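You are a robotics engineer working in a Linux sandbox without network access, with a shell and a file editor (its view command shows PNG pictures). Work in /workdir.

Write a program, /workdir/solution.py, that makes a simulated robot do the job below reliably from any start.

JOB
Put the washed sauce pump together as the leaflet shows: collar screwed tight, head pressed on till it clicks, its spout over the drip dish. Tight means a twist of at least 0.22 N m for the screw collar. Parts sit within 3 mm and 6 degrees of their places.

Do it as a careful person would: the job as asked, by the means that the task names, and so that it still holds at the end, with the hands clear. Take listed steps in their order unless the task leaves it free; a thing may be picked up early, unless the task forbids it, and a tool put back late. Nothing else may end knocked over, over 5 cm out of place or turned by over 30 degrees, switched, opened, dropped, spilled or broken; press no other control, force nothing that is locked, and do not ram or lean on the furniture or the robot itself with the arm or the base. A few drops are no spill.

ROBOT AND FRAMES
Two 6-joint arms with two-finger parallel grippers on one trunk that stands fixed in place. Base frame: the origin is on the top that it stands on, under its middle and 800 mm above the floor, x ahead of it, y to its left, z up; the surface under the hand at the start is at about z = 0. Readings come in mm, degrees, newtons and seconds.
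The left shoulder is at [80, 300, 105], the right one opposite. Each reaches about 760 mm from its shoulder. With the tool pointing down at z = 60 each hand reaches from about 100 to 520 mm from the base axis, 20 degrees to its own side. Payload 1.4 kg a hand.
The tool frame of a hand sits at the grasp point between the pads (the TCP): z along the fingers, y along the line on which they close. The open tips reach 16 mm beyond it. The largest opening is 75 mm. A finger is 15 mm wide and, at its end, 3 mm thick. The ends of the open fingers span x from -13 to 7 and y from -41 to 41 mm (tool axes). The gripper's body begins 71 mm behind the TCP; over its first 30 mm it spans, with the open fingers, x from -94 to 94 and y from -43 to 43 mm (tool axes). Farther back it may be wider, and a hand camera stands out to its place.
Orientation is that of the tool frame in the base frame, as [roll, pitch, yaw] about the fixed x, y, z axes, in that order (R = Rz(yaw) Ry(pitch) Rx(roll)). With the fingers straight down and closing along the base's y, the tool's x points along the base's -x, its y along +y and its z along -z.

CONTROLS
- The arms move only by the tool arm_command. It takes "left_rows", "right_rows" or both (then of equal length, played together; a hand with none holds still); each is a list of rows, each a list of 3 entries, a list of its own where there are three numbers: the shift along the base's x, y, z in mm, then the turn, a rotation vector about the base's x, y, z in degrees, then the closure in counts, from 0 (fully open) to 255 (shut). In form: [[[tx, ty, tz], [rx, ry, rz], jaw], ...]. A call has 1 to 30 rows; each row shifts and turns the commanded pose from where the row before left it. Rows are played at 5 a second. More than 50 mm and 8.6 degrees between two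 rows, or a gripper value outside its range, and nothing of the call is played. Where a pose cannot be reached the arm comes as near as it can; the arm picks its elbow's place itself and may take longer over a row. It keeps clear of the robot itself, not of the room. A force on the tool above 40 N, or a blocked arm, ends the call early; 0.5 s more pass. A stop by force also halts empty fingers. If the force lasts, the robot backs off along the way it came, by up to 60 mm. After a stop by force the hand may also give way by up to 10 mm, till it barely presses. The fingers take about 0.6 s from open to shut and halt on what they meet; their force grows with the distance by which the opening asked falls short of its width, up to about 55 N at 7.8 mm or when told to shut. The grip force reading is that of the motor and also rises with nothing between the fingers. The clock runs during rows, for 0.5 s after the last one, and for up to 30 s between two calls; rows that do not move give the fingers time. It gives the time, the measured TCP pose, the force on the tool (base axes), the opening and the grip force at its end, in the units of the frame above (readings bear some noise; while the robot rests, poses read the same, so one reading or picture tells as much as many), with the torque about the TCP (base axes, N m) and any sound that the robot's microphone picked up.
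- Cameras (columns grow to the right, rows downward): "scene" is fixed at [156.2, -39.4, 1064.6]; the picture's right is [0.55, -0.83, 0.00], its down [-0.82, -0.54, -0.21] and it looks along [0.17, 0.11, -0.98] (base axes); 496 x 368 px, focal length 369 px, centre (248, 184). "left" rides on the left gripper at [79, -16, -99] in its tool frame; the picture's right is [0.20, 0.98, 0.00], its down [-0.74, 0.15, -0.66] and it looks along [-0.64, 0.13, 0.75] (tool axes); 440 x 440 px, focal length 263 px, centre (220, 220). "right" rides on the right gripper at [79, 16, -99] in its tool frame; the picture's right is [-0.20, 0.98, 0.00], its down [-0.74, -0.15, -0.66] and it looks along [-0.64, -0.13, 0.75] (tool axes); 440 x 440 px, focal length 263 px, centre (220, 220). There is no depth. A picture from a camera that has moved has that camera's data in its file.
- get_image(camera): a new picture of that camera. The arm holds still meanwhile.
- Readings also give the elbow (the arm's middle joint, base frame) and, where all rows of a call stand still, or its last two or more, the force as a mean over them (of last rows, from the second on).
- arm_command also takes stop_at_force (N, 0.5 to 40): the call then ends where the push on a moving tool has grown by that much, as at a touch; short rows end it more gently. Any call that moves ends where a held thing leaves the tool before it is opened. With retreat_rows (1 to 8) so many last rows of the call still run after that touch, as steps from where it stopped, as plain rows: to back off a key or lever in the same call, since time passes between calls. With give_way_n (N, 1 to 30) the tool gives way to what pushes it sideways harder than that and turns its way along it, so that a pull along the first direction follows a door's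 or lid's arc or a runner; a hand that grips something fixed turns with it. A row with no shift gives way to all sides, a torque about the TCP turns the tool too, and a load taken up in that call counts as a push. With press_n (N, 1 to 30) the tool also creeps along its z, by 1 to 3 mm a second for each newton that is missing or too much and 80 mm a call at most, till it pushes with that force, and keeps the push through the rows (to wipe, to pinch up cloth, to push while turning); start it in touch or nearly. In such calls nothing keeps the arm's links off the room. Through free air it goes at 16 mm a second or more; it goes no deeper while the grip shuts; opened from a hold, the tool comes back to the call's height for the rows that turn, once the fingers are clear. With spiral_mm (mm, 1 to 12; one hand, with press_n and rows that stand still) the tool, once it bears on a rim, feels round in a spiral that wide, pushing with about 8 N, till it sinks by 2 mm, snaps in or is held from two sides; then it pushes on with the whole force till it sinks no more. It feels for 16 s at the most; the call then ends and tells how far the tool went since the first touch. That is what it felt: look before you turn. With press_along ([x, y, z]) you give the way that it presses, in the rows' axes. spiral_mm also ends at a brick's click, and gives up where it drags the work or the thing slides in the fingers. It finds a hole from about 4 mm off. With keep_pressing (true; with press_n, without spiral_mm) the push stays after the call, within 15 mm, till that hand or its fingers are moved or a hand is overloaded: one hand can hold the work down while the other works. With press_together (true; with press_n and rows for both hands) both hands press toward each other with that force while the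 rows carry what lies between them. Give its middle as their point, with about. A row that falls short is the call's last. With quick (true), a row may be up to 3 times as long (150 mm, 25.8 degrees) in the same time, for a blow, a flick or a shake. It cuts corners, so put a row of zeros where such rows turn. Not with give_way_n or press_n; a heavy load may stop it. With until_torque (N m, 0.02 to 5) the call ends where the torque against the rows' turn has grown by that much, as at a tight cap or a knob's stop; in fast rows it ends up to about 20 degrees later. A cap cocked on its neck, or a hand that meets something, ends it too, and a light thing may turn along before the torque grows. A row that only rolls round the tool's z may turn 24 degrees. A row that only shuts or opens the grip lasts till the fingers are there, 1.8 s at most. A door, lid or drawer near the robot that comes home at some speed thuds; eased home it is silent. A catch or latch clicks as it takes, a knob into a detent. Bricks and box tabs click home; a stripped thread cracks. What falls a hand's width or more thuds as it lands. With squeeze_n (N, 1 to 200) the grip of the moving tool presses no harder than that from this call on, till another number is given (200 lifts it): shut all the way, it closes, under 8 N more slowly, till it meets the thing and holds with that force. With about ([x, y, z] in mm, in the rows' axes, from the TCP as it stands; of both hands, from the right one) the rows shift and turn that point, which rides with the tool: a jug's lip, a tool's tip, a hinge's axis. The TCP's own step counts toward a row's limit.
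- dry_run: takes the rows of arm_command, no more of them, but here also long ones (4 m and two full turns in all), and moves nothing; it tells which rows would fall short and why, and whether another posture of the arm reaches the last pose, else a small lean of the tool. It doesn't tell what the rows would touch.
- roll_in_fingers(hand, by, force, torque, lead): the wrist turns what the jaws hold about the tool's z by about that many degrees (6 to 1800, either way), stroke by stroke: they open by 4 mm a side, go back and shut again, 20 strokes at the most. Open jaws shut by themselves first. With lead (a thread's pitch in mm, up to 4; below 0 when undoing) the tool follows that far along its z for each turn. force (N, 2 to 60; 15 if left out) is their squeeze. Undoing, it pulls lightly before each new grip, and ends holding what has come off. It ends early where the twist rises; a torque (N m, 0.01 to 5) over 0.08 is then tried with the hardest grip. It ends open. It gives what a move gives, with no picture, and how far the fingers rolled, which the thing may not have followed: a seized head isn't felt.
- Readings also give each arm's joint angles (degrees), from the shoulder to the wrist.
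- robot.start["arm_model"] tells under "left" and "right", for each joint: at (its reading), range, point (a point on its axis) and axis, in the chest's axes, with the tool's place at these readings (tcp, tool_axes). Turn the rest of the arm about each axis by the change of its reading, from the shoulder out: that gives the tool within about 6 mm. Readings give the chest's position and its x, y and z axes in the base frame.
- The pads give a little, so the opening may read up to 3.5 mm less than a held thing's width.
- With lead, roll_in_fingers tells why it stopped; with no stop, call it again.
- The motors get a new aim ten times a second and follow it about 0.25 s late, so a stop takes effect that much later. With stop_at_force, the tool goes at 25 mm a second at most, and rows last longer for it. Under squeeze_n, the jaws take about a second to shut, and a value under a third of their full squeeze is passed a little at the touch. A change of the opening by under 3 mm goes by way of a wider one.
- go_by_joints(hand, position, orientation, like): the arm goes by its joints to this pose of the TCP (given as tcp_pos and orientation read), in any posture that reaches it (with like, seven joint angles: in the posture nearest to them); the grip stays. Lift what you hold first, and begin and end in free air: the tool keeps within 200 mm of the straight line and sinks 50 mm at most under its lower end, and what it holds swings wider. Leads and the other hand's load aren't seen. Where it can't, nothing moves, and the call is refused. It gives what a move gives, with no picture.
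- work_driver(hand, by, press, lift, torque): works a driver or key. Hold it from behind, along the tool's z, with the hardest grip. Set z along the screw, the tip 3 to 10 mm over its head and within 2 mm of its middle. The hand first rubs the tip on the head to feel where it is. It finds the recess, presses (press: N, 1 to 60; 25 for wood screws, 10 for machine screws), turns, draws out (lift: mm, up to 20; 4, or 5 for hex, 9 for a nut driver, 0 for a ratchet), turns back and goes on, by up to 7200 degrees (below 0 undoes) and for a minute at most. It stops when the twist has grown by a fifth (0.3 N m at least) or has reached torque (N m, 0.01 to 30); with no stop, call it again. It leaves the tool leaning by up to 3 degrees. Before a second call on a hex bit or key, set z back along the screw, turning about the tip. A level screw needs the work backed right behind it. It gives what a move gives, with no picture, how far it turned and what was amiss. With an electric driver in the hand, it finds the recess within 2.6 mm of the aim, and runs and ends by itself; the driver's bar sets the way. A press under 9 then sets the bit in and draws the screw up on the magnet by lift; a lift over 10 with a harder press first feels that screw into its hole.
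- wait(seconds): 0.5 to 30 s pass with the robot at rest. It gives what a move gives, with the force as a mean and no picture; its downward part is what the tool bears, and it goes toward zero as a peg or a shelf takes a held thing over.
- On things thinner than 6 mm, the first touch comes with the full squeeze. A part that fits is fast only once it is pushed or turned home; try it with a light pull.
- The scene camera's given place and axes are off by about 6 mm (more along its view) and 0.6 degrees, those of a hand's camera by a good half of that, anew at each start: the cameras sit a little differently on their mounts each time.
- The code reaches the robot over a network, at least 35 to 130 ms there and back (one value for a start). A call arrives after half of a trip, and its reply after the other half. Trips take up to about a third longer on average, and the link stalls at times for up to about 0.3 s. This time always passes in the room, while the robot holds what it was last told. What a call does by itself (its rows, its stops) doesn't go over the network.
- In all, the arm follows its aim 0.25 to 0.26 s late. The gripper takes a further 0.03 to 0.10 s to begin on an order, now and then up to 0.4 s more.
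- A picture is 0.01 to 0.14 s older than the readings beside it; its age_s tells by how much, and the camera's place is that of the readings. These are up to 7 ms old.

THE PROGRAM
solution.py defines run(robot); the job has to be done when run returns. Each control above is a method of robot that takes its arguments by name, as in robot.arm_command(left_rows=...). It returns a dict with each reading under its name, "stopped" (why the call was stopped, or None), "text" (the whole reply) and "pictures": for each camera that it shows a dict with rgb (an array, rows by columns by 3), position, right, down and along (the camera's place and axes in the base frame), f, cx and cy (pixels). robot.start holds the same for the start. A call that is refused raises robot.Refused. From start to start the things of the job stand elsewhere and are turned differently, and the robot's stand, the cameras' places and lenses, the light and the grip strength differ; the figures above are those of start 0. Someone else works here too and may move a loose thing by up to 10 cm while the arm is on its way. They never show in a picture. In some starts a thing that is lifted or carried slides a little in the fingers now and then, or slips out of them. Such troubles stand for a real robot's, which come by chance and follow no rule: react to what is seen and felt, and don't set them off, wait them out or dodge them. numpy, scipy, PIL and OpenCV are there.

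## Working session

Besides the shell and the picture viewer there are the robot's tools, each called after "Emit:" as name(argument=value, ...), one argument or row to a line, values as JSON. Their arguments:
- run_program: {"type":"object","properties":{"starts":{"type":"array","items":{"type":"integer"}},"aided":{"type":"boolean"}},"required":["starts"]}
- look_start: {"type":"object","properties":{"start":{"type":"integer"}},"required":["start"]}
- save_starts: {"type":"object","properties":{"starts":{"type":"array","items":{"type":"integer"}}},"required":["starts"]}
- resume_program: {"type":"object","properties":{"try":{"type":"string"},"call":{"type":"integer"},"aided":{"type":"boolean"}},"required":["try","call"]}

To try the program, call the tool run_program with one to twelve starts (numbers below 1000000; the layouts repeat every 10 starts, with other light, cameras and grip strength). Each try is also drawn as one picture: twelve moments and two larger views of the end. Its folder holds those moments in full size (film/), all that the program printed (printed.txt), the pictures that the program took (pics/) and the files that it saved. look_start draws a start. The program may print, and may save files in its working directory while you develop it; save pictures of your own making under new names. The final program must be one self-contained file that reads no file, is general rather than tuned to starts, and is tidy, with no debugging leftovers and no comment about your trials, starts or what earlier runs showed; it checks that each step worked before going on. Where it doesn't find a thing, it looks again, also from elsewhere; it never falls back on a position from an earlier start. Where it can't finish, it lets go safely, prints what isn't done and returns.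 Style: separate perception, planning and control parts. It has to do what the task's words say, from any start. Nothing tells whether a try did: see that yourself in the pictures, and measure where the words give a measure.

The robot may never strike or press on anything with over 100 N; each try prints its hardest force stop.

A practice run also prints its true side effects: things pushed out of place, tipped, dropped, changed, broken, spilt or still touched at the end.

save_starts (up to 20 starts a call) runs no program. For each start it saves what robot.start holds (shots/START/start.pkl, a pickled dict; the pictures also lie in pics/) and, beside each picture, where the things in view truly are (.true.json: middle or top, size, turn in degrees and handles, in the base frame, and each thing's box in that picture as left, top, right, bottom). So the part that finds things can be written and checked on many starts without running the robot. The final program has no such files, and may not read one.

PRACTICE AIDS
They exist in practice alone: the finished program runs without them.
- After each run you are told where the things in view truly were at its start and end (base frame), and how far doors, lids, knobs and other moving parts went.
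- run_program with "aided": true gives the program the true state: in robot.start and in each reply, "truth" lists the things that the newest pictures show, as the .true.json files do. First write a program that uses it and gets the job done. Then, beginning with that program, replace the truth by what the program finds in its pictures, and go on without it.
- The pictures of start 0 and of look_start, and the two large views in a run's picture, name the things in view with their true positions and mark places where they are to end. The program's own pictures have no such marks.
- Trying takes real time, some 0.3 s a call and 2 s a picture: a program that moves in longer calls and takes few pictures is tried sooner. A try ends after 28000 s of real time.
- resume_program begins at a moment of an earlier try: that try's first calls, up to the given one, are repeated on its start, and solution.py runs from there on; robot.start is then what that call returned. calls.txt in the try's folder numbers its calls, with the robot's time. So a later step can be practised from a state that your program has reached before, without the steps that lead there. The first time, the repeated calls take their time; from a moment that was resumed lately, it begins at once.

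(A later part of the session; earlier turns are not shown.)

Emit:
run_program(
  starts=[119,112,111,110,113,114,115,116,117,118],
  aided=true,
)

```text
start 119: the program ran to its end; ended at 757 s after 349 calls; force stops 0; side effects: none; picture: runs/031_start119/film.png
truly, at the start (base frame, mm): sauce pump stand middle [232.0, -123.0, 98.0], turned -94.0 degrees; pump lid middle [360.0, 145.0, 69.0], turned -90.0 degrees; pump barrel middle [416.0, -14.0, 98.0], turned 42.0 degrees; return spring middle [256.0, 67.0, 74.0], turned 153.0 degrees; piston middle [342.0, 43.0, 92.0], turned 129.0 degrees; drip dish middle [205.0, 188.0, 64.0], turned -91.0 degrees; screw collar middle [171.0, 13.0, 64.0], turned -48.0 degrees; pump head middle [270.0, 155.0, 80.0], turned 0.0 degrees; tongs middle [457.0, 339.0, 63.0], turned -2.0 degrees; bun bottom middle [321.0, -367.0, 28.0]; dial middle [240.0, 350.0, 96.0], turned to 0.0 degrees (shut 0.0, open 355.0); kitchen timer middle [240.0, 350.0, 65.0], turned -65.0 degrees; tomato slice middle [345.0, -480.0, 22.0]; bun bottom middle [218.0, -368.0, 28.0]; part-fried beef patty middle [597.0, -378.0, 68.0]; pump drying board middle [292.0, 90.0, 66.0], turned -90.0 degrees
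truly, at the end (base frame, mm): sauce pump stand middle [232.0, -123.0, 98.0], turned -94.0 degrees; pump lid middle [263.0, -125.0, 154.0], turned -95.0 degrees; piston middle [263.0, -125.0, 180.0], turned 123.0 degrees; drip dish middle [181.0, -119.0, 66.0], turned 87.0 degrees; screw collar middle [263.0, -125.0, 166.0], turned -65.0 degrees; pump head middle [230.0, -123.0, 219.0], turned -94.0 degrees; bun bottom middle [218.0, -368.0, 28.0]; bun bottom middle [321.0, -367.0, 28.0]; tomato slice middle [210.0, -494.0, 22.0]; dial middle [240.0, 350.0, 96.0], turned to 0.0 degrees (shut 0.0, open 355.0); tomato slice middle [345.0, -480.0, 22.0]; bamboo board middle [276.0, -530.0, 10.0], turned -85.0 degrees; kitchen timer middle [240.0, 350.0, 65.0], turned -65.0 degrees; lettuce leaf middle [238.0, -601.0, 25.0], its own corners [[197.0, -565.0, 23.0], [189.0, -618.0, 23.0], [272.0, -649.0, 38.0], [271.0, -563.0, 26.0]], 100% lying open; tongs middle [457.0, 339.0, 63.0], turned -2.0 degrees; pump drying board middle [292.0, 90.0, 66.0], turned -90.0 degrees
truly, parts that move: dial turns from 0 (shut) to 355 (open) degrees: 0 at the start, 0 to 0 on the way, 0 at the end; drip tray slides from 0 (shut) to 85 (open) mm: 0 at the start, 0 to 0 on the way, 0 at the end

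start 112: the program ran to its end; ended at 749 s after 350 calls; force stops 0; side effects: none; picture: runs/031_start112/film.png
truly, at the start (base frame, mm): sauce pump stand middle [340.0, -124.0, 98.0], turned -128.0 degrees; pump lid middle [410.0, 195.0, 69.0], turned -90.0 degrees; pump barrel middle [517.0, 109.0, 92.0], turned -21.0 degrees; return spring middle [321.0, 75.0, 74.0], turned -168.0 degrees; piston middle [460.0, 85.0, 92.0], turned -33.0 degrees; drip dish middle [244.0, 276.0, 63.0], turned 100.0 degrees; screw collar middle [228.0, 66.0, 64.0], turned 145.0 degrees; pump head middle [320.0, 205.0, 80.0], turned 0.0 degrees; bun bottom middle [371.0, -317.0, 28.0]; tongs middle [507.0, 389.0, 63.0], turned -2.0 degrees; kitchen timer middle [290.0, 400.0, 65.0], turned -65.0 degrees; bun bottom middle [268.0, -318.0, 28.0]; tomato slice middle [395.0, -430.0, 22.0]; pump drying board middle [342.0, 140.0, 66.0], turned -90.0 degrees; bamboo board middle [326.0, -480.0, 10.0], turned -85.0 degrees; part-fried beef patty middle [647.0, -328.0, 68.0]
truly, at the end (base frame, mm): sauce pump stand middle [340.0, -125.0, 98.0], turned -128.0 degrees; pump lid middle [365.0, -147.0, 153.0], turned -129.0 degrees; piston middle [366.0, -149.0, 180.0], turned -11.0 degrees; drip dish middle [301.0, -92.0, 68.0], turned 52.0 degrees; screw collar middle [365.0, -148.0, 165.0], turned 136.0 degrees; pump head middle [339.0, -131.0, 218.0], turned -128.0 degrees; tomato slice middle [260.0, -444.0, 22.0]; bun bottom middle [268.0, -318.0, 28.0]; bun bottom middle [371.0, -317.0, 28.0]; bamboo board middle [326.0, -480.0, 10.0], turned -85.0 degrees; dial middle [290.0, 400.0, 96.0], turned to 0.0 degrees (shut 0.0, open 355.0); tomato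 slice middle [395.0, -430.0, 22.0]; lettuce leaf middle [287.0, -546.0, 21.0], its own corners [[262.0, -495.0, 19.0], [236.0, -579.0, 21.0], [327.0, -574.0, 27.0], [326.0, -499.0, 23.0]], 100% lying open; lettuce leaf middle [288.0, -551.0, 25.0], its own corners [[247.0, -515.0, 23.0], [239.0, -568.0, 23.0], [322.0, -599.0, 38.0], [321.0, -513.0, 26.0]], 100% lying open; kitchen timer middle [290.0, 400.0, 65.0], turned -65.0 degrees; bun top middle [291.0, -663.0, 31.0]
truly, parts that move: drip tray slides from 0 (shut) to 85 (open) mm: 0 at the start, 0 to 0 on the way, 0 at the end; dial turns from 0 (shut) to 355 (open) degrees: 0 at the start, 0 to 0 on the way, 0 at the end

start 111: the program ran to its end; ended at 812 s after 373 calls; force stops 0; side effects: none; picture: runs/031_start111/film.png
truly, at the start (base frame, mm): sauce pump stand middle [233.0, -108.0, 96.0], turned 24.0 degrees; pump lid middle [403.0, 266.0, 69.0], turned 68.0 degrees; pump barrel middle [366.0, -30.0, 92.0], turned -47.0 degrees; valve ball middle [302.0, 101.0, 61.0], turned -164.0 degrees; return spring middle [255.0, 365.0, 68.0], turned 106.0 degrees; piston middle [427.0, 24.0, 86.0], turned -86.0 degrees; drip dish middle [202.0, 252.0, 64.0], turned -89.0 degrees; screw collar middle [179.0, 85.0, 64.0], turned 17.0 degrees; pump head middle [270.0, 257.0, 80.0], turned 1.0 degrees; bun bottom middle [321.0, -267.0, 28.0]; tomato slice middle [345.0, -380.0, 22.0]; pump drying board middle [293.0, 193.0, 66.0], turned -89.0 degrees; tongs middle [457.0, 439.0, 63.0], turned -2.0 degrees; part-fried beef patty middle [597.0, -278.0, 68.0]; bamboo board middle [276.0, -430.0, 10.0], turned -85.0 degrees; drip tray middle [526.0, -451.0, 23.0], slid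 to 0.0 (shut 0.0, open 85.0)
truly, at the end (base frame, mm): sauce pump stand middle [233.0, -108.0, 96.0], turned 24.0 degrees; pump lid middle [221.0, -82.0, 153.0], turned 23.0 degrees; drip dish middle [255.0, -153.0, 63.0], turned 24.0 degrees; screw collar middle [221.0, -82.0, 165.0], turned 63.0 degrees; pump head middle [236.0, -118.0, 214.0], turned 24.0 degrees; tomato slice middle [210.0, -394.0, 22.0]; bamboo board middle [276.0, -430.0, 10.0], turned -85.0 degrees; tomato slice middle [345.0, -380.0, 22.0]; lettuce leaf middle [238.0, -501.0, 25.0], its own corners [[197.0, -465.0, 23.0], [189.0, -518.0, 23.0], [272.0, -549.0, 38.0], [271.0, -463.0, 26.0]], 100% lying open; lettuce leaf middle [237.0, -496.0, 21.0], its own corners [[212.0, -445.0, 19.0], [186.0, -529.0, 21.0], [277.0, -524.0, 27.0], [276.0, -449.0, 23.0]], 100% lying open; bun bottom middle [218.0, -268.0, 28.0]; bun bottom middle [321.0, -267.0, 28.0]; dial middle [240.0, 450.0, 96.0], turned to 0.0 degrees (shut 0.0, open 355.0); bun top middle [241.0, -613.0, 31.0]; pump drying board middle [291.0, 194.0, 66.0], turned -90.0 degrees; kitchen timer middle [240.0, 450.0, 65.0], turned -65.0 degrees
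truly, parts that move: drip tray slides from 0 (shut) to 85 (open) mm: 0 at the start, 0 to 0 on the way, 0 at the end; dial turns from 0 (shut) to 355 (open) degrees: 0 at the start, 0 to 0 on the way, 0 at the end

start 110: the program ran to its end; ended at 591 s after 271 calls; force stops 0; side effects: none; picture: runs/031_start110/film.png
truly, at the start (base frame, mm): sauce pump stand middle [314.0, -145.0, 97.0], turned -97.0 degrees; pump lid middle [509.0, 227.0, 68.0], turned 60.0 degrees; pump barrel middle [524.0, -59.0, 63.0], turned -173.0 degrees; return spring middle [398.0, 302.0, 68.0], turned -128.0 degrees; piston middle [470.0, -85.0, 86.0], turned -155.0 degrees; drip dish middle [284.0, 197.0, 64.0], turned 83.0 degrees; screw collar middle [283.0, 19.0, 63.0], turned 178.0 degrees; pump head middle [370.0, 205.0, 80.0], turned 0.0 degrees; bun bottom middle [421.0, -317.0, 28.0]; dial middle [340.0, 400.0, 96.0], turned to 0.0 degrees (shut 0.0, open 355.0); bun bottom middle [318.0, -318.0, 28.0]; kitchen timer middle [340.0, 400.0, 65.0], turned -65.0 degrees; pump drying board middle [392.0, 140.0, 66.0], turned -90.0 degrees; tomato slice middle [445.0, -430.0, 22.0]; tongs middle [557.0, 389.0, 63.0], turned -2.0 degrees; tomato slice middle [310.0, -444.0, 22.0]
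truly, at the end (base frame, mm): sauce pump stand middle [314.0, -145.0, 97.0], turned -97.0 degrees; pump lid middle [345.0, -152.0, 152.0], turned 82.0 degrees; pump barrel middle [346.0, -151.0, 126.0], turned -14.0 degrees; piston middle [346.0, -154.0, 179.0], turned -172.0 degrees; drip dish middle [263.0, -138.0, 65.0], turned 83.0 degrees; screw collar middle [283.0, 19.0, 63.0], turned 178.0 degrees; pump head middle [370.0, 205.0, 80.0], turned 0.0 degrees; tomato slice middle [310.0, -444.0, 22.0]; bun bottom middle [318.0, -318.0, 28.0]; dial middle [340.0, 400.0, 96.0], turned to 0.0 degrees (shut 0.0, open 355.0); bamboo board middle [376.0, -480.0, 10.0], turned -85.0 degrees; lettuce leaf middle [337.0, -546.0, 21.0], its own corners [[312.0, -495.0, 19.0], [286.0, -579.0, 21.0], [377.0, -574.0, 27.0], [376.0, -499.0, 23.0]], 100% lying open; lettuce leaf middle [338.0, -551.0, 25.0], its own corners [[297.0, -515.0, 23.0], [289.0, -568.0, 23.0], [372.0, -599.0, 38.0], [371.0, -513.0, 26.0]], 100% lying open; bun bottom middle [421.0, -317.0, 28.0]; kitchen timer middle [340.0, 400.0, 65.0], turned -65.0 degrees; tomato slice middle [445.0, -430.0, 22.0]
truly, parts that move: dial turns from 0 (shut) to 355 (open) degrees: 0 at the start, 0 to 0 on the way, 0 at the end; drip tray slides from 0 (shut) to 85 (open) mm: 0 at the start, 0 to 0 on the way, 0 at the end
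Stopped: practice ends here. Not done: fit the collar, screw the collar tight, fit the head, turn the spout over the dish.

start 113: the program ran to its end; ended at 618 s after 228 calls; force stops 0; side effects: none; picture: runs/031_start113/film.png
truly, at the start (base frame, mm): sauce pump stand middle [355.0, -119.0, 98.0], turned -25.0 degrees; pump lid middle [456.0, 228.0, 68.0], turned -107.0 degrees; pump barrel middle [433.0, 106.0, 98.0], turned 75.0 degrees; valve ball middle [269.0, 38.0, 61.0], turned 54.0 degrees; return spring middle [269.0, 78.0, 74.0], turned 25.0 degrees; piston middle [494.0, -11.0, 86.0], turned -76.0 degrees; drip dish middle [269.0, 268.0, 64.0], turned 73.0 degrees; screw collar middle [365.0, 118.0, 64.0], turned -2.0 degrees; pump head middle [329.0, 222.0, 80.0], turned -6.0 degrees; bun bottom middle [371.0, -317.0, 28.0]; tongs middle [507.0, 389.0, 63.0], turned -2.0 degrees; dial middle [290.0, 400.0, 96.0], turned to 0.0 degrees (shut 0.0, open 355.0); kitchen timer middle [290.0, 400.0, 65.0], turned -65.0 degrees; bun bottom middle [268.0, -318.0, 28.0]; pump drying board middle [344.0, 155.0, 66.0], turned -96.0 degrees; tomato slice middle [395.0, -430.0, 22.0]
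truly, at the end (base frame, mm): sauce pump stand middle [355.0, -119.0, 98.0], turned -25.0 degrees; pump lid middle [368.0, -91.0, 154.0], turned 155.0 degrees; pump barrel middle [369.0, -90.0, 127.0], turned 89.0 degrees; piston middle [521.0, -120.0, 56.0], turned -142.0 degrees; drip dish middle [334.0, -167.0, 66.0], turned -24.0 degrees; screw collar middle [365.0, 118.0, 64.0], turned -2.0 degrees; pump head middle [329.0, 222.0, 80.0], turned -6.0 degrees; tomato slice middle [260.0, -444.0, 22.0]; bun bottom middle [268.0, -318.0, 28.0]; bun bottom middle [371.0, -317.0, 28.0]; bamboo board middle [326.0, -480.0, 10.0], turned -85.0 degrees; tomato slice middle [395.0, -430.0, 22.0]; lettuce leaf middle [287.0, -546.0, 21.0], its own corners [[262.0, -495.0, 19.0], [236.0, -579.0, 21.0], [327.0, -574.0, 27.0], [326.0, -499.0, 23.0]], 100% lying open; lettuce leaf middle [288.0, -551.0, 25.0], its own corners [[247.0, -515.0, 23.0], [239.0, -568.0, 23.0], [322.0, -599.0, 38.0], [321.0, -513.0, 26.0]], 100% lying open; dial middle [290.0, 400.0, 96.0], turned to 0.0 degrees (shut 0.0, open 355.0); kitchen timer middle [290.0, 400.0, 65.0], turned -65.0 degrees
truly, parts that move: dial turns from 0 (shut) to 355 (open) degrees: 0 at the start, 0 to 0 on the way, 0 at the end; drip tray slides from 0 (shut) to 85 (open) mm: 0 at the start, 0 to 0 on the way, 0 at the end
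Stopped: neither hand can take the piston to its place. Not done: fit the piston, fit the collar, screw the collar tight, fit the head, turn the spout over the dish.

start 114: the program ran to its end; ended at 377 s after 137 calls; force stops 0; side effects: none; picture: runs/031_start114/film.png
truly, at the start (base frame, mm): sauce pump stand middle [313.0, -106.0, 98.0], turned 174.0 degrees; pump lid middle [453.0, 203.0, 69.0], turned -92.0 degrees; pump barrel middle [551.0, -20.0, 92.0], turned -71.0 degrees; valve ball middle [378.0, 217.0, 61.0], turned -59.0 degrees; return spring middle [337.0, 128.0, 74.0], turned 172.0 degrees; piston middle [572.0, 33.0, 86.0], turned 144.0 degrees; drip dish middle [266.0, 186.0, 64.0], turned -99.0 degrees; screw collar middle [282.0, 55.0, 64.0], turned 126.0 degrees; pump head middle [312.0, 297.0, 62.0], turned -78.0 degrees; bun bottom middle [421.0, -317.0, 28.0]; dial middle [340.0, 400.0, 96.0], turned to 0.0 degrees (shut 0.0, open 355.0); bun bottom middle [318.0, -318.0, 28.0]; kitchen timer middle [340.0, 400.0, 65.0], turned -65.0 degrees; pump drying board middle [383.0, 150.0, 66.0], turned -92.0 degrees; tomato slice middle [445.0, -430.0, 22.0]; tongs middle [557.0, 389.0, 63.0], turned -2.0 degrees
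truly, at the end (base frame, mm): sauce pump stand middle [313.0, -106.0, 98.0], turned 174.0 degrees; pump lid middle [453.0, 203.0, 69.0], turned -92.0 degrees; pump barrel middle [551.0, -20.0, 92.0], turned -71.0 degrees; return spring middle [337.0, 128.0, 74.0], turned 172.0 degrees; piston middle [572.0, 33.0, 86.0], turned 144.0 degrees; drip dish middle [131.0, 181.0, 10.0], turned -114.0 degrees; screw collar middle [282.0, 55.0, 64.0], turned 126.0 degrees; pump head middle [312.0, 297.0, 62.0], turned -78.0 degrees; tomato slice middle [310.0, -444.0, 22.0]; bun bottom middle [318.0, -318.0, 28.0]; bamboo board middle [376.0, -480.0, 10.0], turned -85.0 degrees; lettuce leaf middle [337.0, -546.0, 21.0], its own corners [[312.0, -495.0, 19.0], [286.0, -579.0, 21.0], [377.0, -574.0, 27.0], [376.0, -499.0, 23.0]], 100% lying open; lettuce leaf middle [338.0, -551.0, 25.0], its own corners [[297.0, -515.0, 23.0], [289.0, -568.0, 23.0], [372.0, -599.0, 38.0], [371.0, -513.0, 26.0]], 100% lying open; bun bottom middle [421.0, -317.0, 28.0]; dial middle [340.0, 400.0, 96.0], turned to 0.0 degrees (shut 0.0, open 355.0); tomato slice middle [445.0, -430.0, 22.0]
truly, parts that move: dial turns from 0 (shut) to 355 (open) degrees: 0 at the start, 0 to 0 on the way, 0 at the end; drip tray slides from 0 (shut) to 85 (open) mm: 0 at the start, 0 to 0 on the way, 0 at the end
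Stopped: row 3 (row 3: the arm would meet the other arm; short by 5.0 mm and 0.0 degrees). Not done: fit the dish, fit the lid, fit the barrel, fit the ball, fit the spring, fit the piston, fit the collar, screw the collar tight, fit the head, turn the spout over the dish.

start 115: the program ran to its end; ended at 1586 s after 705 calls; force stops 0; side effects: none; picture: runs/031_start115/film.png
truly, at the start (base frame, mm): sauce pump stand middle [325.0, -211.0, 96.0], turned -27.0 degrees; pump lid middle [410.0, 145.0, 69.0], turned -90.0 degrees; pump barrel middle [496.0, -133.0, 92.0], turned -111.0 degrees; valve ball middle [263.0, -67.0, 55.0], turned 144.0 degrees; return spring middle [354.0, 255.0, 68.0], turned 176.0 degrees; piston middle [509.0, -68.0, 86.0], turned 45.0 degrees; drip dish middle [271.0, 264.0, 58.0], turned 4.0 degrees; screw collar middle [232.0, 60.0, 64.0], turned -91.0 degrees; pump head middle [283.0, 149.0, 68.0], turned 100.0 degrees; bun bottom middle [371.0, -367.0, 28.0]; dial middle [290.0, 350.0, 96.0], turned to 0.0 degrees (shut 0.0, open 355.0); tongs middle [507.0, 339.0, 63.0], turned -2.0 degrees; kitchen timer middle [290.0, 350.0, 65.0], turned -65.0 degrees; bun bottom middle [268.0, -368.0, 28.0]; tomato slice middle [395.0, -480.0, 22.0]; pump drying board middle [342.0, 90.0, 66.0], turned -90.0 degrees
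truly, at the end (base frame, mm): sauce pump stand middle [325.0, -212.0, 96.0], turned -27.0 degrees; pump lid middle [339.0, -187.0, 153.0], turned 153.0 degrees; pump barrel middle [339.0, -187.0, 127.0], turned 34.0 degrees; piston middle [339.0, -188.0, 140.0], turned -105.0 degrees; drip dish middle [303.0, -256.0, 62.0], turned 154.0 degrees; screw collar middle [232.0, 60.0, 64.0], turned -91.0 degrees; pump head middle [283.0, 149.0, 68.0], turned 100.0 degrees; bun bottom middle [268.0, -368.0, 28.0]; tomato slice middle [260.0, -494.0, 22.0]; bun bottom middle [371.0, -367.0, 28.0]; dial middle [290.0, 350.0, 96.0], turned to 0.0 degrees (shut 0.0, open 355.0); tomato slice middle [395.0, -480.0, 22.0]; bamboo board middle [326.0, -530.0, 10.0], turned -85.0 degrees; kitchen timer middle [290.0, 350.0, 65.0], turned -65.0 degrees; lettuce leaf middle [287.0, -596.0, 21.0], its own corners [[262.0, -545.0, 19.0], [236.0, -629.0, 21.0], [327.0, -624.0, 27.0], [326.0, -549.0, 23.0]], 100% lying open; lettuce leaf middle [288.0, -601.0, 25.0], its own corners [[247.0, -565.0, 23.0], [239.0, -618.0, 23.0], [322.0, -649.0, 38.0], [321.0, -563.0, 26.0]], 100% lying open
truly, parts that move: dial turns from 0 (shut) to 355 (open) degrees: 0 at the start, 0 to 0 on the way, 0 at the end; drip tray slides from 0 (shut) to 85 (open) mm: 0 at the start, 0 to 0 on the way, 0 at the end
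Stopped: the piston cannot be found. Not done: fit the piston, fit the collar, screw the collar tight, fit the head, turn the spout over the dish.

start 116: the program ran to its end; ended at 694 s after 282 calls; force stops 0; side effects: none; picture: runs/031_start116/film.png
truly, at the start (base frame, mm): sauce pump stand middle [252.0, -130.0, 98.0], turned -90.0 degrees; pump lid middle [360.0, 145.0, 69.0], turned -90.0 degrees; pump barrel middle [437.0, -91.0, 92.0], turned 108.0 degrees; valve ball middle [317.0, -47.0, 55.0], turned 139.0 degrees; return spring middle [184.0, 97.0, 74.0], turned -106.0 degrees; piston middle [475.0, 17.0, 86.0], turned 68.0 degrees; drip dish middle [199.0, 231.0, 62.0], turned -12.0 degrees; screw collar middle [204.0, 15.0, 64.0], turned -90.0 degrees; pump head middle [270.0, 155.0, 80.0], turned 0.0 degrees; tongs middle [457.0, 339.0, 63.0], turned -2.0 degrees; bun bottom middle [321.0, -367.0, 28.0]; dial middle [240.0, 350.0, 96.0], turned to 0.0 degrees (shut 0.0, open 355.0); kitchen timer middle [240.0, 350.0, 65.0], turned -65.0 degrees; tomato slice middle [345.0, -480.0, 22.0]; part-fried beef patty middle [597.0, -378.0, 68.0]; pump drying board middle [292.0, 90.0, 66.0], turned -90.0 degrees
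truly, at the end (base frame, mm): sauce pump stand middle [252.0, -130.0, 98.0], turned -90.0 degrees; pump lid middle [284.0, -130.0, 154.0], turned -90.0 degrees; pump barrel middle [284.0, -130.0, 127.0], turned 60.0 degrees; return spring middle [284.0, -129.0, 123.0], turned -140.0 degrees; piston middle [502.0, 0.0, 75.0], turned 76.0 degrees; drip dish middle [200.0, -129.0, 66.0], turned 91.0 degrees; screw collar middle [204.0, 15.0, 64.0], turned -90.0 degrees; pump head middle [270.0, 155.0, 80.0], turned 0.0 degrees; bun bottom middle [321.0, -367.0, 28.0]; tomato slice middle [345.0, -480.0, 22.0]; dial middle [240.0, 350.0, 96.0], turned to 0.0 degrees (shut 0.0, open 355.0); bamboo board middle [276.0, -530.0, 10.0], turned -85.0 degrees; kitchen timer middle [240.0, 350.0, 65.0], turned -65.0 degrees; lettuce leaf middle [238.0, -601.0, 25.0], its own corners [[197.0, -565.0, 23.0], [189.0, -618.0, 23.0], [272.0, -649.0, 38.0], [271.0, -563.0, 26.0]], 100% lying open; tongs middle [457.0, 339.0, 63.0], turned -2.0 degrees; pump drying board middle [292.0, 90.0, 66.0], turned -90.0 degrees
truly, parts that move: dial turns from 0 (shut) to 355 (open) degrees: 0 at the start, 0 to 0 on the way, 0 at the end; drip tray slides from 0 (shut) to 85 (open) mm: 0 at the start, 0 to 0 on the way, 0 at the end
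Stopped: the piston cannot be found. Not done: fit the piston, fit the collar, screw the collar tight, fit the head, turn the spout over the dish.

start 117: the program ran to its end; ended at 772 s after 315 calls; force stops 0; side effects: none; picture: runs/031_start117/film.png
truly, at the start (base frame, mm): sauce pump stand middle [340.0, -168.0, 98.0], turned -142.0 degrees; pump lid middle [408.0, 141.0, 69.0], turned -90.0 degrees; pump barrel middle [461.0, -13.0, 98.0], turned 67.0 degrees; return spring middle [226.0, -19.0, 74.0], turned 152.0 degrees; piston middle [523.0, 143.0, 86.0], turned 1.0 degrees; drip dish middle [244.0, 232.0, 61.0], turned 8.0 degrees; screw collar middle [241.0, 106.0, 64.0], turned 162.0 degrees; pump head middle [318.0, 151.0, 80.0], turned 0.0 degrees; bun bottom middle [371.0, -367.0, 28.0]; dial middle [290.0, 350.0, 96.0], turned to 0.0 degrees (shut 0.0, open 355.0); tongs middle [507.0, 339.0, 63.0], turned -2.0 degrees; kitchen timer middle [290.0, 350.0, 65.0], turned -65.0 degrees; bun bottom middle [268.0, -368.0, 28.0]; tomato slice middle [395.0, -480.0, 22.0]; pump drying board middle [340.0, 86.0, 66.0], turned -90.0 degrees; bamboo board middle [326.0, -530.0, 10.0], turned -85.0 degrees
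truly, at the end (base frame, mm): sauce pump stand middle [340.0, -168.0, 98.0], turned -142.0 degrees; pump lid middle [358.0, -195.0, 153.0], turned -142.0 degrees; pump barrel middle [358.0, -195.0, 127.0], turned 14.0 degrees; piston middle [358.0, -197.0, 180.0], turned -88.0 degrees; drip dish middle [308.0, -128.0, 68.0], turned 38.0 degrees; screw collar middle [241.0, 106.0, 64.0], turned 162.0 degrees; pump head middle [318.0, 151.0, 80.0], turned 0.0 degrees; bun bottom middle [268.0, -368.0, 28.0]; tomato slice middle [260.0, -494.0, 22.0]; dial middle [290.0, 350.0, 96.0], turned to 0.0 degrees (shut 0.0, open 355.0); bun bottom middle [371.0, -367.0, 28.0]; tomato slice middle [395.0, -480.0, 22.0]; kitchen timer middle [290.0, 350.0, 65.0], turned -65.0 degrees; bamboo board middle [326.0, -530.0, 10.0], turned -85.0 degrees; lettuce leaf middle [287.0, -596.0, 21.0], its own corners [[262.0, -545.0, 19.0], [236.0, -629.0, 21.0], [327.0, -624.0, 27.0], [326.0, -549.0, 23.0]], 100% lying open; lettuce leaf middle [288.0, -601.0, 25.0], its own corners [[247.0, -565.0, 23.0], [239.0, -618.0, 23.0], [322.0, -649.0, 38.0], [321.0, -563.0, 26.0]], 100% lying open
truly, parts that move: dial turns from 0 (shut) to 355 (open) degrees: 0 at the start, 0 to 0 on the way, 0 at the end; drip tray slides from 0 (shut) to 85 (open) mm: 0 at the start, 0 to 0 on the way, 0 at the end
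Stopped: practice ends here. Not done: fit the collar, screw the collar tight, fit the head, turn the spout over the dish.

start 118: the program ran to its end; ended at 744 s after 311 calls; force stops 0; side effects: none; picture: runs/031_start118/film.png
truly, at the start (base frame, mm): sauce pump stand middle [255.0, -137.0, 98.0], turned -88.0 degrees; pump lid middle [377.0, 163.0, 69.0], turned -151.0 degrees; pump barrel middle [438.0, -104.0, 92.0], turned 124.0 degrees; return spring middle [265.0, 278.0, 68.0], turned 178.0 degrees; piston middle [458.0, -32.0, 86.0], turned 66.0 degrees; drip dish middle [202.0, 150.0, 64.0], turned -90.0 degrees; screw collar middle [194.0, 254.0, 58.0], turned 56.0 degrees; pump head middle [270.0, 155.0, 80.0], turned 0.0 degrees; tongs middle [457.0, 339.0, 63.0], turned -2.0 degrees; bun bottom middle [321.0, -367.0, 28.0]; dial middle [240.0, 350.0, 96.0], turned to 0.0 degrees (shut 0.0, open 355.0); kitchen timer middle [240.0, 350.0, 65.0], turned -65.0 degrees; tomato slice middle [345.0, -480.0, 22.0]; bun bottom middle [218.0, -368.0, 28.0]; part-fried beef patty middle [597.0, -378.0, 68.0]; pump drying board middle [292.0, 90.0, 66.0], turned -90.0 degrees
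truly, at the end (base frame, mm): sauce pump stand middle [255.0, -137.0, 98.0], turned -88.0 degrees; pump lid middle [286.0, -136.0, 154.0], turned -89.0 degrees; pump barrel middle [286.0, -136.0, 127.0], turned 81.0 degrees; piston middle [287.0, -136.0, 181.0], turned -4.0 degrees; drip dish middle [205.0, -138.0, 66.0], turned -87.0 degrees; screw collar middle [194.0, 254.0, 58.0], turned 56.0 degrees; pump head middle [270.0, 154.0, 80.0], turned 0.0 degrees; bun bottom middle [218.0, -368.0, 28.0]; bun bottom middle [321.0, -367.0, 28.0]; dial middle [240.0, 350.0, 96.0], turned to 0.0 degrees (shut 0.0, open 355.0); tomato slice middle [210.0, -494.0, 22.0]; tomato slice middle [345.0, -480.0, 22.0]; bamboo board middle [276.0, -530.0, 10.0], turned -85.0 degrees; kitchen timer middle [240.0, 350.0, 65.0], turned -65.0 degrees; lettuce leaf middle [237.0, -596.0, 21.0], its own corners [[212.0, -545.0, 19.0], [186.0, -629.0, 21.0], [277.0, -624.0, 27.0], [276.0, -549.0, 23.0]], 100% lying open; lettuce leaf middle [238.0, -601.0, 25.0], its own corners [[197.0, -565.0, 23.0], [189.0, -618.0, 23.0], [272.0, -649.0, 38.0], [271.0, -563.0, 26.0]], 100% lying open
truly, parts that move: dial turns from 0 (shut) to 355 (open) degrees: 0 at the start, 0 to 0 on the way, 0 at the end; drip tray slides from 0 (shut) to 85 (open) mm: 0 at the start, 0 to 0 on the way, 0 at the end
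Stopped: practice ends here. Not done: fit the collar, screw the collar tight, fit the head, turn the spout over the dish.
```

```bash
cd /workdir; for s in 119 112 111 114; do echo "== $s"; grep -h "!!\|DROPS\| search \|locate\|-> plan_transfer" runs/031_start$s/trace.txt | cut -c1-170 | uniq -f2 | tail -n +19 | head -50; done
```

```text
== 119
 41   76  -> locate 0.96 (241.9 -14.7 54.4)(0.0 0.0)0  2.1s
 43  110  -> plan_transfer [right m12.8 w48 b7 lean-30,(442.5 -160.4 48.0)(0.0 0.0)-50] 5.9s
 60  156  -> plan_transfer [right m13.6 w69 b10 lean-24,None] 0.4s
 86  214  -> plan_transfer [right m14.5 w39 b10 lean-30,None] 0.5s
114  270  -> plan_transfer [right m14.8 w37 b6 lean-36,None] 0.3s
140  320  -> plan_transfer [left m11.3 w14 b12 lean-30,None] 0.5s
150  343     !! NoWay the right camera has no view of that
162  361  -> plan_transfer [right m15.4 w18 b6 lean-30,None] 0.5s
186  413  -> plan_transfer [right m15.2 w10 b4 lean-36,None] 0.4s
213  462  -> plan_transfer [left m13.6 w52 b9 lean-36,None] 0.3s
223  487     !! NoWay the right camera has no view of that
314  684  -> plan_transfer [right m14.7 w39 b4 lean-43,None] 0.3s
== 112
 43   86  -> locate 0.97 (365.2 77.9 54.6)(0.0 -0.0)-0  1.8s
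 45  120  -> plan_transfer [left m14.0 w48 b7 lean-10,(240.8 207.7 54.0)(0.0 0.0)100] 4.4s
 63  162  -> plan_transfer [left m14.4 w69 b10 lean-30,None] 0.7s
 89  206  -> plan_transfer [left m13.5 w39 b10 lean-43,None] 0.5s
117  259  -> plan_transfer [right m13.7 w37 b6 lean-50,None] 0.3s
145  317  -> plan_transfer [right m13.6 w14 b12 lean-24,None] 0.6s
169  365  -> plan_transfer [right m15.8 w18 b6 lean-24,None] 0.6s
193  412  -> plan_transfer [right m15.2 w10 b4 lean-36,None] 0.4s
220  460  -> plan_transfer [right m14.0 w52 b9 lean-30,None] 0.4s
312  671  -> plan_transfer [right m8.3 w39 b4 lean-50,None] 0.3s
== 111
 41   80  -> locate 1.05 (291.2 103.3 54.7)(0.0 -0.0)-0  1.9s
 43  114  -> plan_transfer [left m11.2 w48 b7 lean-0,(305.3 169.7 54.0)(0.0 0.0)120] 5.1s
 63  164  -> plan_transfer [right m14.1 w69 b10 lean-30,None] 0.6s
 90  227  -> plan_transfer [left m14.6 w39 b10 lean-24,None] 0.5s
118  282  -> plan_transfer [right m14.8 w37 b6 lean-36,None] 0.3s
145  335  -> plan_transfer [right m13.8 w14 b12 lean-24,None] 0.6s
168  380  -> plan_transfer [left m15.4 w18 b6 lean-30,None] 0.3s
194  434  -> plan_transfer [right m15.5 w10 b4 lean-30,None] 0.3s
222  485  -> plan_transfer [left m14.0 w52 b6 lean-30,None] 0.3s
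327  716  -> plan_transfer [right m11.6 w39 b4 lean-50,None] 0.2s
== 114
 40   76  -> locate 0.92 (375.2 212.6 54.5)(0.0 0.0)0  1.9s
 42  112  -> plan_transfer [left m13.6 w69 b10 lean-24,None] 0.6s
 50  130   !! Stopped stopped in row 11 (left hand): the held thing left the tool; the commanded pose is now the measured one
 50  130  !! Stopped stopped in row 11 (left hand): the held thing left the tool; the commanded pose is now the measured one
 53  136  search dish True
 68  168   locate (379.1 145.5 47.9)(-0.0 0.0)-92 dish . True
 68  168   -> locate 0.87 (129.4 177.5 2.4)(-1.2 -5.4)65  14.4s
 95  233   locate (379.1 145.5 47.9)(-0.0 0.0)-92 dish . True
 95  233   -> locate 0.98 (129.3 179.5 0.8)(-0.8 -4.9)65  35.2s
 95  233  -> plan_transfer [right m4.9 w69 b7 lean-30,(449.2 -44.5 48.0)(0.0 0.0)-110] 6.5s
100  272   !! Stopped row 5 (row 5: the arm would meet the other arm; short by 9.0 mm and 1.0 degrees)
100  272  !! Stopped row 5 (row 5: the arm would meet the other arm; short by 9.0 mm and 1.0 degrees)
102  277  -> plan_transfer [right m2.4 w69 b7 lean-30,(449.2 -44.5 48.0)(0.0 0.0)-110] 5.8s
107  291   !! Stopped row 5 (row 5: the arm would meet the other arm; short by 8.0 mm and 1.0 degrees)
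107  291  !! Stopped row 5 (row 5: the arm would meet the other arm; short by 8.0 mm and 1.0 degrees)
109  296  -> plan_transfer [right m1.8 w69 b7 lean-30,(449.2 -44.5 48.0)(0.0 0.0)-110] 6.3s
114  311   !! Stopped row 5 (row 5: the arm would meet the other arm; short by 8.0 mm and 1.0 degrees)
114  311  !! Stopped row 5 (row 5: the arm would meet the other arm; short by 8.0 mm and 1.0 degrees)
116  316  -> plan_transfer [right m-0.7 w69 b7 lean-30,(449.2 -44.5 48.0)(0.0 0.0)-110] 6.8s
121  330   !! Stopped row 3 (row 3: the arm would meet the other arm; short by 5.0 mm and 1.0 degrees)
121  330  !! Stopped row 3 (row 3: the arm would meet the other arm; short by 5.0 mm and 1.0 degrees)
123  335  -> plan_transfer [right m-6.2 w69 b7 lean-30,(449.2 -44.5 48.0)(0.0 0.0)-110] 6.6s
128  349   !! Stopped row 3 (row 3: the arm would meet the other arm; short by 6.0 mm and 1.0 degrees)
128  349  !! Stopped row 3 (row 3: the arm would meet the other arm; short by 6.0 mm and 1.0 degrees)
130  354  -> plan_transfer [right m-12.7 w69 b10 lean-30,(449.2 -44.5 48.0)(0.0 0.0)-110] 6.6s
135  369   !! Stopped row 3 (row 3: the arm would meet the other arm; short by 5.0 mm and 0.0 degrees)
135  369  !! Stopped row 3 (row 3: the arm would meet the other arm; short by 5.0 mm and 0.0 degrees)
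```

```bash
cd /workdir; for s in 115 116 113; do echo "== $s"; grep -h "!!\|DROPS\| search \|-> locate\|-> plan_transfer\| fit " runs/031_start$s/trace.txt | cut -c1-150 | uniq -f2 | grep -v "dish\|lid" | tail -n +10 | head -64; done
```

```text
== 115
 42   84  -> locate 0.83 (264.2 -67.1 48.0)(-0.0 0.0)0  1.8s
 44  117  -> plan_transfer [left m15.1 w69 b7 lean-10,(308.9 94.8 54.0)(0.0 0.0)180] 6.2s
 54  150    !! Stopped stopped in row 9 (left hand): the held thing left the tool; the commanded pose is now the measured one
 54  150   !! Stopped stopped in row 9 (left hand): the held thing left the tool; the commanded pose is now the measured one
 54  150  !! Stopped stopped in row 9 (left hand): the held thing left the tool; the commanded pose is now the measured one
 71  187   -> locate 1.18 (313.1 223.9 52.2)(-9.0 0.4)6  14.1s
 71  187  -> plan_transfer [left m11.6 w69 b10 lean10,(308.9 94.8 54.0)(0.0 0.0)170] 6.1s
 91  260  -> plan_transfer [right m14.4 w69 b10 lean-30,None] 0.8s
129  340  -> plan_transfer [right m11.5 w39 b10 lean-36,None] 0.4s
155  393 fit barrel
155  393  -> plan_transfer [right m14.8 w37 b6 lean-36,None] 0.2s
165  416    !! Stopped dev drop: the held thing left the tool
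165  416   !! Stopped dev drop: the held thing left the tool
165  416  !! Stopped dev drop: the held thing left the tool
168  422  search barrel True
183  452   -> locate 0.86 (494.1 -129.4 62.6)(-71.5 50.7)46  7.3s
183  452 fit barrel
183  452  -> plan_transfer [right m5.4 w27 b8 lean-122,(392.0 71.7 67.5)(-75.0 43.3)-11] 11.2s
203  519  -> plan_transfer [left m11.1 w37 b6 lean-80,None] 0.2s
233  579 fit ball
233  579  -> plan_transfer [right m13.2 w14 b12 lean-30,None] 0.5s
257  629 fit spring
257  629  -> plan_transfer [left m12.8 w18 b10 lean-50,None] 0.3s
260  636   !! Lost the spring is not where it was
260  636  !! Lost the spring is not where it was
262  641  search spring False
277  675   -> locate 0.98 (354.7 264.0 49.1)(0.0 -0.3)-0  0.7s
277  675 fit spring
277  675  -> plan_transfer [left m10.4 w18 b10 lean-50,None] 0.3s
416  922    !! Trouble the spring does not go in
416  922   !! Trouble the spring does not go in
416  922  !! Trouble the spring does not go in
417  924 fit spring
538 1133 fit piston
538 1133  -> plan_transfer [right m15.5 w10 b4 lean-30,None] 0.3s
548 1155    !! Stopped dev drop: the held thing left the tool
548 1155   !! Stopped dev drop: the held thing left the tool
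548 1155  !! Stopped dev drop: the held thing left the tool
551 1162  search piston True
567 1196   -> locate 0.81 (476.9 -112.6 58.5)(-32.3 -88.7)-24  12.1s
567 1196 fit piston
567 1196  -> plan_transfer [right m8.9 w19 b11 lean65,(416.1 98.3 64.4)(47.0 -81.4)30] 18.4s
585 1265  -> plan_transfer [left m10.1 w10 b11 lean-90,None] 0.3s
612 1320   !! Lost the piston is not where it was
612 1320  !! Lost the piston is not where it was
626 1360  search piston False
641 1394   -> locate 0.56 (427.7 -220.5 58.3)(-11.3 93.3)-180  9.5s
668 1452   -> locate 0.57 (375.2 -135.4 56.5)(-16.2 92.1)-168  29.2s
704 1552   -> locate 0.58 (254.2 -228.1 59.6)(3.6 -94.2)0  36.3s
704 1552   !! GiveUp the piston cannot be found
704 1552  !! GiveUp the piston cannot be found
== 116
 41   84  -> locate 0.82 (318.6 -48.5 47.6)(0.0 0.0)0  2.1s
 43  120  -> plan_transfer [left m13.6 w69 b7 lean-10,(303.9 34.0 54.0)(0.0 0.0)-100] 5.0s
 63  175  -> plan_transfer [right m14.4 w69 b10 lean-30,None] 0.7s
 90  235  -> plan_transfer [right m14.5 w39 b10 lean-30,None] 0.5s
118  288 fit barrel
118  288  -> plan_transfer [right m14.8 w37 b6 lean-36,None] 0.3s
144  337 fit ball
144  337  -> plan_transfer [left m9.2 w14 b12 lean-43,None] 0.4s
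154  360     !! NoWay the right camera has no view of that
166  377 fit spring
166  377  -> plan_transfer [right m15.5 w18 b6 lean-24,None] 0.4s
190  427 fit piston
190  427  -> plan_transfer [right m15.2 w10 b4 lean-36,None] 0.3s
200  457    !! Stopped dev drop: the held thing left the tool
200  457   !! Stopped dev drop: the held thing left the tool
200  457  !! Stopped dev drop: the held thing left the tool
203  464  search piston True
218  498   -> locate 0.65 (474.2 -2.1 54.1)(-2.1 54.6)38 leaning 10.4s
245  558   -> locate 0.59 (451.9 -234.8 58.0)(-5.5 93.4)180  31.5s
281  658   -> locate 0.59 (473.0 -4.7 39.2)(-5.8 44.1)-14 leaning 37.2s
281  658   !! GiveUp the piston cannot be found
281  658  !! GiveUp the piston cannot be found
== 113
 40   77  -> locate 0.90 (268.5 37.8 54.9)(-0.1 2.1)-0  1.8s
 42  110  -> plan_transfer [left m16.0 w69 b7 lean-10,(264.5 144.5 54.0)(0.0 0.0)0] 5.4s
 61  155  -> plan_transfer [right m14.4 w69 b10 lean-30,None] 0.6s
 89  212  -> plan_transfer [left m14.2 w39 b10 lean-36,None] 0.4s
117  267 fit barrel
117  267  -> plan_transfer [right m14.3 w37 b6 lean-43,None] 0.3s
144  317 fit ball
144  317  -> plan_transfer [right m13.7 w14 b12 lean-30,None] 0.5s
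167  360 fit spring
167  360  -> plan_transfer [right m15.4 w18 b6 lean-30,None] 0.4s
191  406 fit piston
191  406  -> plan_transfer [left m14.7 w10 b4 lean-43,None] 0.3s
201  431    !! Stopped dev drop: the held thing left the tool
201  431   !! Stopped dev drop: the held thing left the tool
201  431  !! Stopped dev drop: the held thing left the tool
204  437  search piston True
220  474   -> locate 0.78 (494.3 -95.1 58.7)(68.6 63.7)132  9.2s
220  474 fit piston
220  474   !! Trouble neither hand can take the piston to its place
220  474  !! Trouble neither hand can take the piston to its place
222  505 fit piston
222  505   !! Trouble neither hand can take the piston to its place
222  505  !! Trouble neither hand can take the piston to its place
224  527 fit piston
224  527   !! Trouble neither hand can take the piston to its place
224  527  !! Trouble neither hand can take the piston to its place
225  549 fit piston
225  549   !! Trouble neither hand can take the piston to its place
225  549  !! Trouble neither hand can take the piston to its place
226  570 fit piston
226  570   !! Trouble neither hand can take the piston to its place
226  570  !! Trouble neither hand can take the piston to its place
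227  592 fit piston
227  592   !! Trouble neither hand can take the piston to its place
227  592  !! Trouble neither hand can take the piston to its place
```

```bash
cd /workdir; sed -n '/^ 95  233  -> plan_transfer/,/^102 /p' runs/031_start114/trace.txt | cut -c1-230; sed -n '/^ 42  112  -> plan_transfer/,/^ 53 /p' runs/031_start114/trace.txt | cut -c1-200; ls runs/031_start114/ov | tail -8
```

```text
 95  233  -> plan_transfer [right m4.9 w69 b7 lean-30,(449.2 -44.5 48.0)(0.0 0.0)-110] 6.5s
 95  233  take dish right m4.9 w69 b7 lean-30
 96  266   . r 12 at (167.9 159.7 104.3) lag (2.4 0.2 -0.4) (0.3 -0.5 -0.4) F (-3.0 -9.3 -3.0) T (0.00 -0.05 -0.04) gap 75.0 0.0   
 97  266   look r dish:NO
 97  266   shows dish True
 98  270   . r 17 at (141.5 172.0 42.6) lag (0.5 -0.8 -2.6) (-0.4 -0.5 0.1) F (-0.4 -1.8 -1.1) T (-0.02 -0.04 0.03) gap 75.0 0.1   
 99  270   look r dish:NO
 99  270   shows dish True
100  272   . r 10 at (138.8 175.4 31.5) lag (6.3 -1.9 7.2) (0.4 -0.5 -0.1) F (0.6 1.5 -0.1) T (-0.04 0.02 -0.04) gap 75.0 0.1   
100  272   !! Stopped row 5 (row 5: the arm would meet the other arm; short by 9.0 mm and 1.0 degrees)
100  272  !! Stopped row 5 (row 5: the arm would meet the other arm; short by 9.0 mm and 1.0 degrees)
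100  272 recover .
101  274  . r 6 at (138.9 175.4 31.5) lag (0.2 -0.0 0.0) (-0.0 0.0 0.0) F (0.7 1.2 -0.6) T (-0.01 -0.05 0.00) gap 75.0 0.0   
102  277  . r 14 at (151.5 168.3 63.6) lag (-0.3 0.2 0.4) (-0.0 -0.1 -0.1) F (-1.0 -2.7 -1.2) T (0.02 0.02 0.01) gap 75.0 0.1   
 42  112  -> plan_transfer [left m13.6 w69 b10 lean-24,None] 0.6s
 42  112  take dish left m13.6 w69 b10 lean-24
 43  116   . r 13 at (244.6 -399.6 283.6) lag (0.3 0.0 -1.7) (-0.1 0.5 0.1) F (0.1 2.6 -4.1) T (-0.02 -0.06 -0.07) gap 75.0 0.1   
 44  118   . l 12 at (235.7 186.5 135.5) lag (0.5 -1.2 2.5) (-0.2 0.1 -0.1) F (0.7 -0.4 1.1) T (-0.01 -0.02 -0.01) gap 74.9 0.1   
 45  118   look l boar:0.73/94 lid:0.78/158 head:0.86/113 dish:0.93/211~(-1.0 -0.0 -0.3 0.3) coll:0.85/102 spri:0.62/37 ball:0.62/26
 46  122   . l 14 at (246.4 185.4 103.0) lag (-0.2 -0.4 0.8) (0.0 0.0 -0.0) F (0.2 0.7 -0.5) T (0.00 0.00 0.01) gap 74.9 0.1   
 47  122   look l boar:0.74/76 lid:0.74/148 head:0.89/102 dish:0.87/187 coll:0.94/71 spri:NO ball:0.69/26
 48  125   . l 10 at (255.8 184.9 81.5) lag (0.6 0.5 0.7) (-0.1 -0.0 0.2) F (0.3 -0.4 0.5) T (-0.01 0.03 0.00) gap 74.9 0.0   
 49  127   . l 5 at (255.5 184.5 81.4) lag (0.3 0.1 0.6) (-0.0 -0.0 0.0) F (-0.6 0.5 0.7) T (0.03 0.02 -0.01) gap 67.9 53.0   
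 49  127  lift dish 45.00
 50  130   . l 11 at (254.8 185.3 124.8) lag (-0.4 0.8 -1.1) (0.0 0.2 0.1) F (-0.2 0.4 0.2) T (0.00 0.03 0.07) gap 0.1 40.9  stopped in row 11 (left hand): the held thing left the tool; the commanded 
 50  130   !! Stopped stopped in row 11 (left hand): the held thing left the tool; the commanded pose is now the measured one
 50  130  !! Stopped stopped in row 11 (left hand): the held thing left the tool; the commanded pose is now the measured one
 50  130 recover .
 50  130  note_slip dish
 51  131   . l 1 at (254.6 185.1 124.8) lag (-0.2 -0.2 0.0) (0.0 0.0 0.0) F (-0.1 0.2 -0.1) T (-0.01 -0.02 -0.01) gap 69.0 0.1   
 52  133   . l 6 at (254.7 185.0 124.8) lag (-0.1 -0.2 0.0) (0.0 0.0 0.0) F (-0.3 0.6 -0.7) T (0.01 0.02 0.00) gap 75.4 0.0   
 53  136   . l 14 at (241.5 187.5 155.8) lag (0.4 0.2 -1.1) (-0.0 0.0 0.2) F (0.1 0.1 -0.4) T (-0.01 -0.04 0.01) gap 75.4 0.2   
125_right.jpg
125_right.pkl
127_right.jpg
127_right.pkl
132_right.jpg
132_right.pkl
134_right.jpg
134_right.pkl
```

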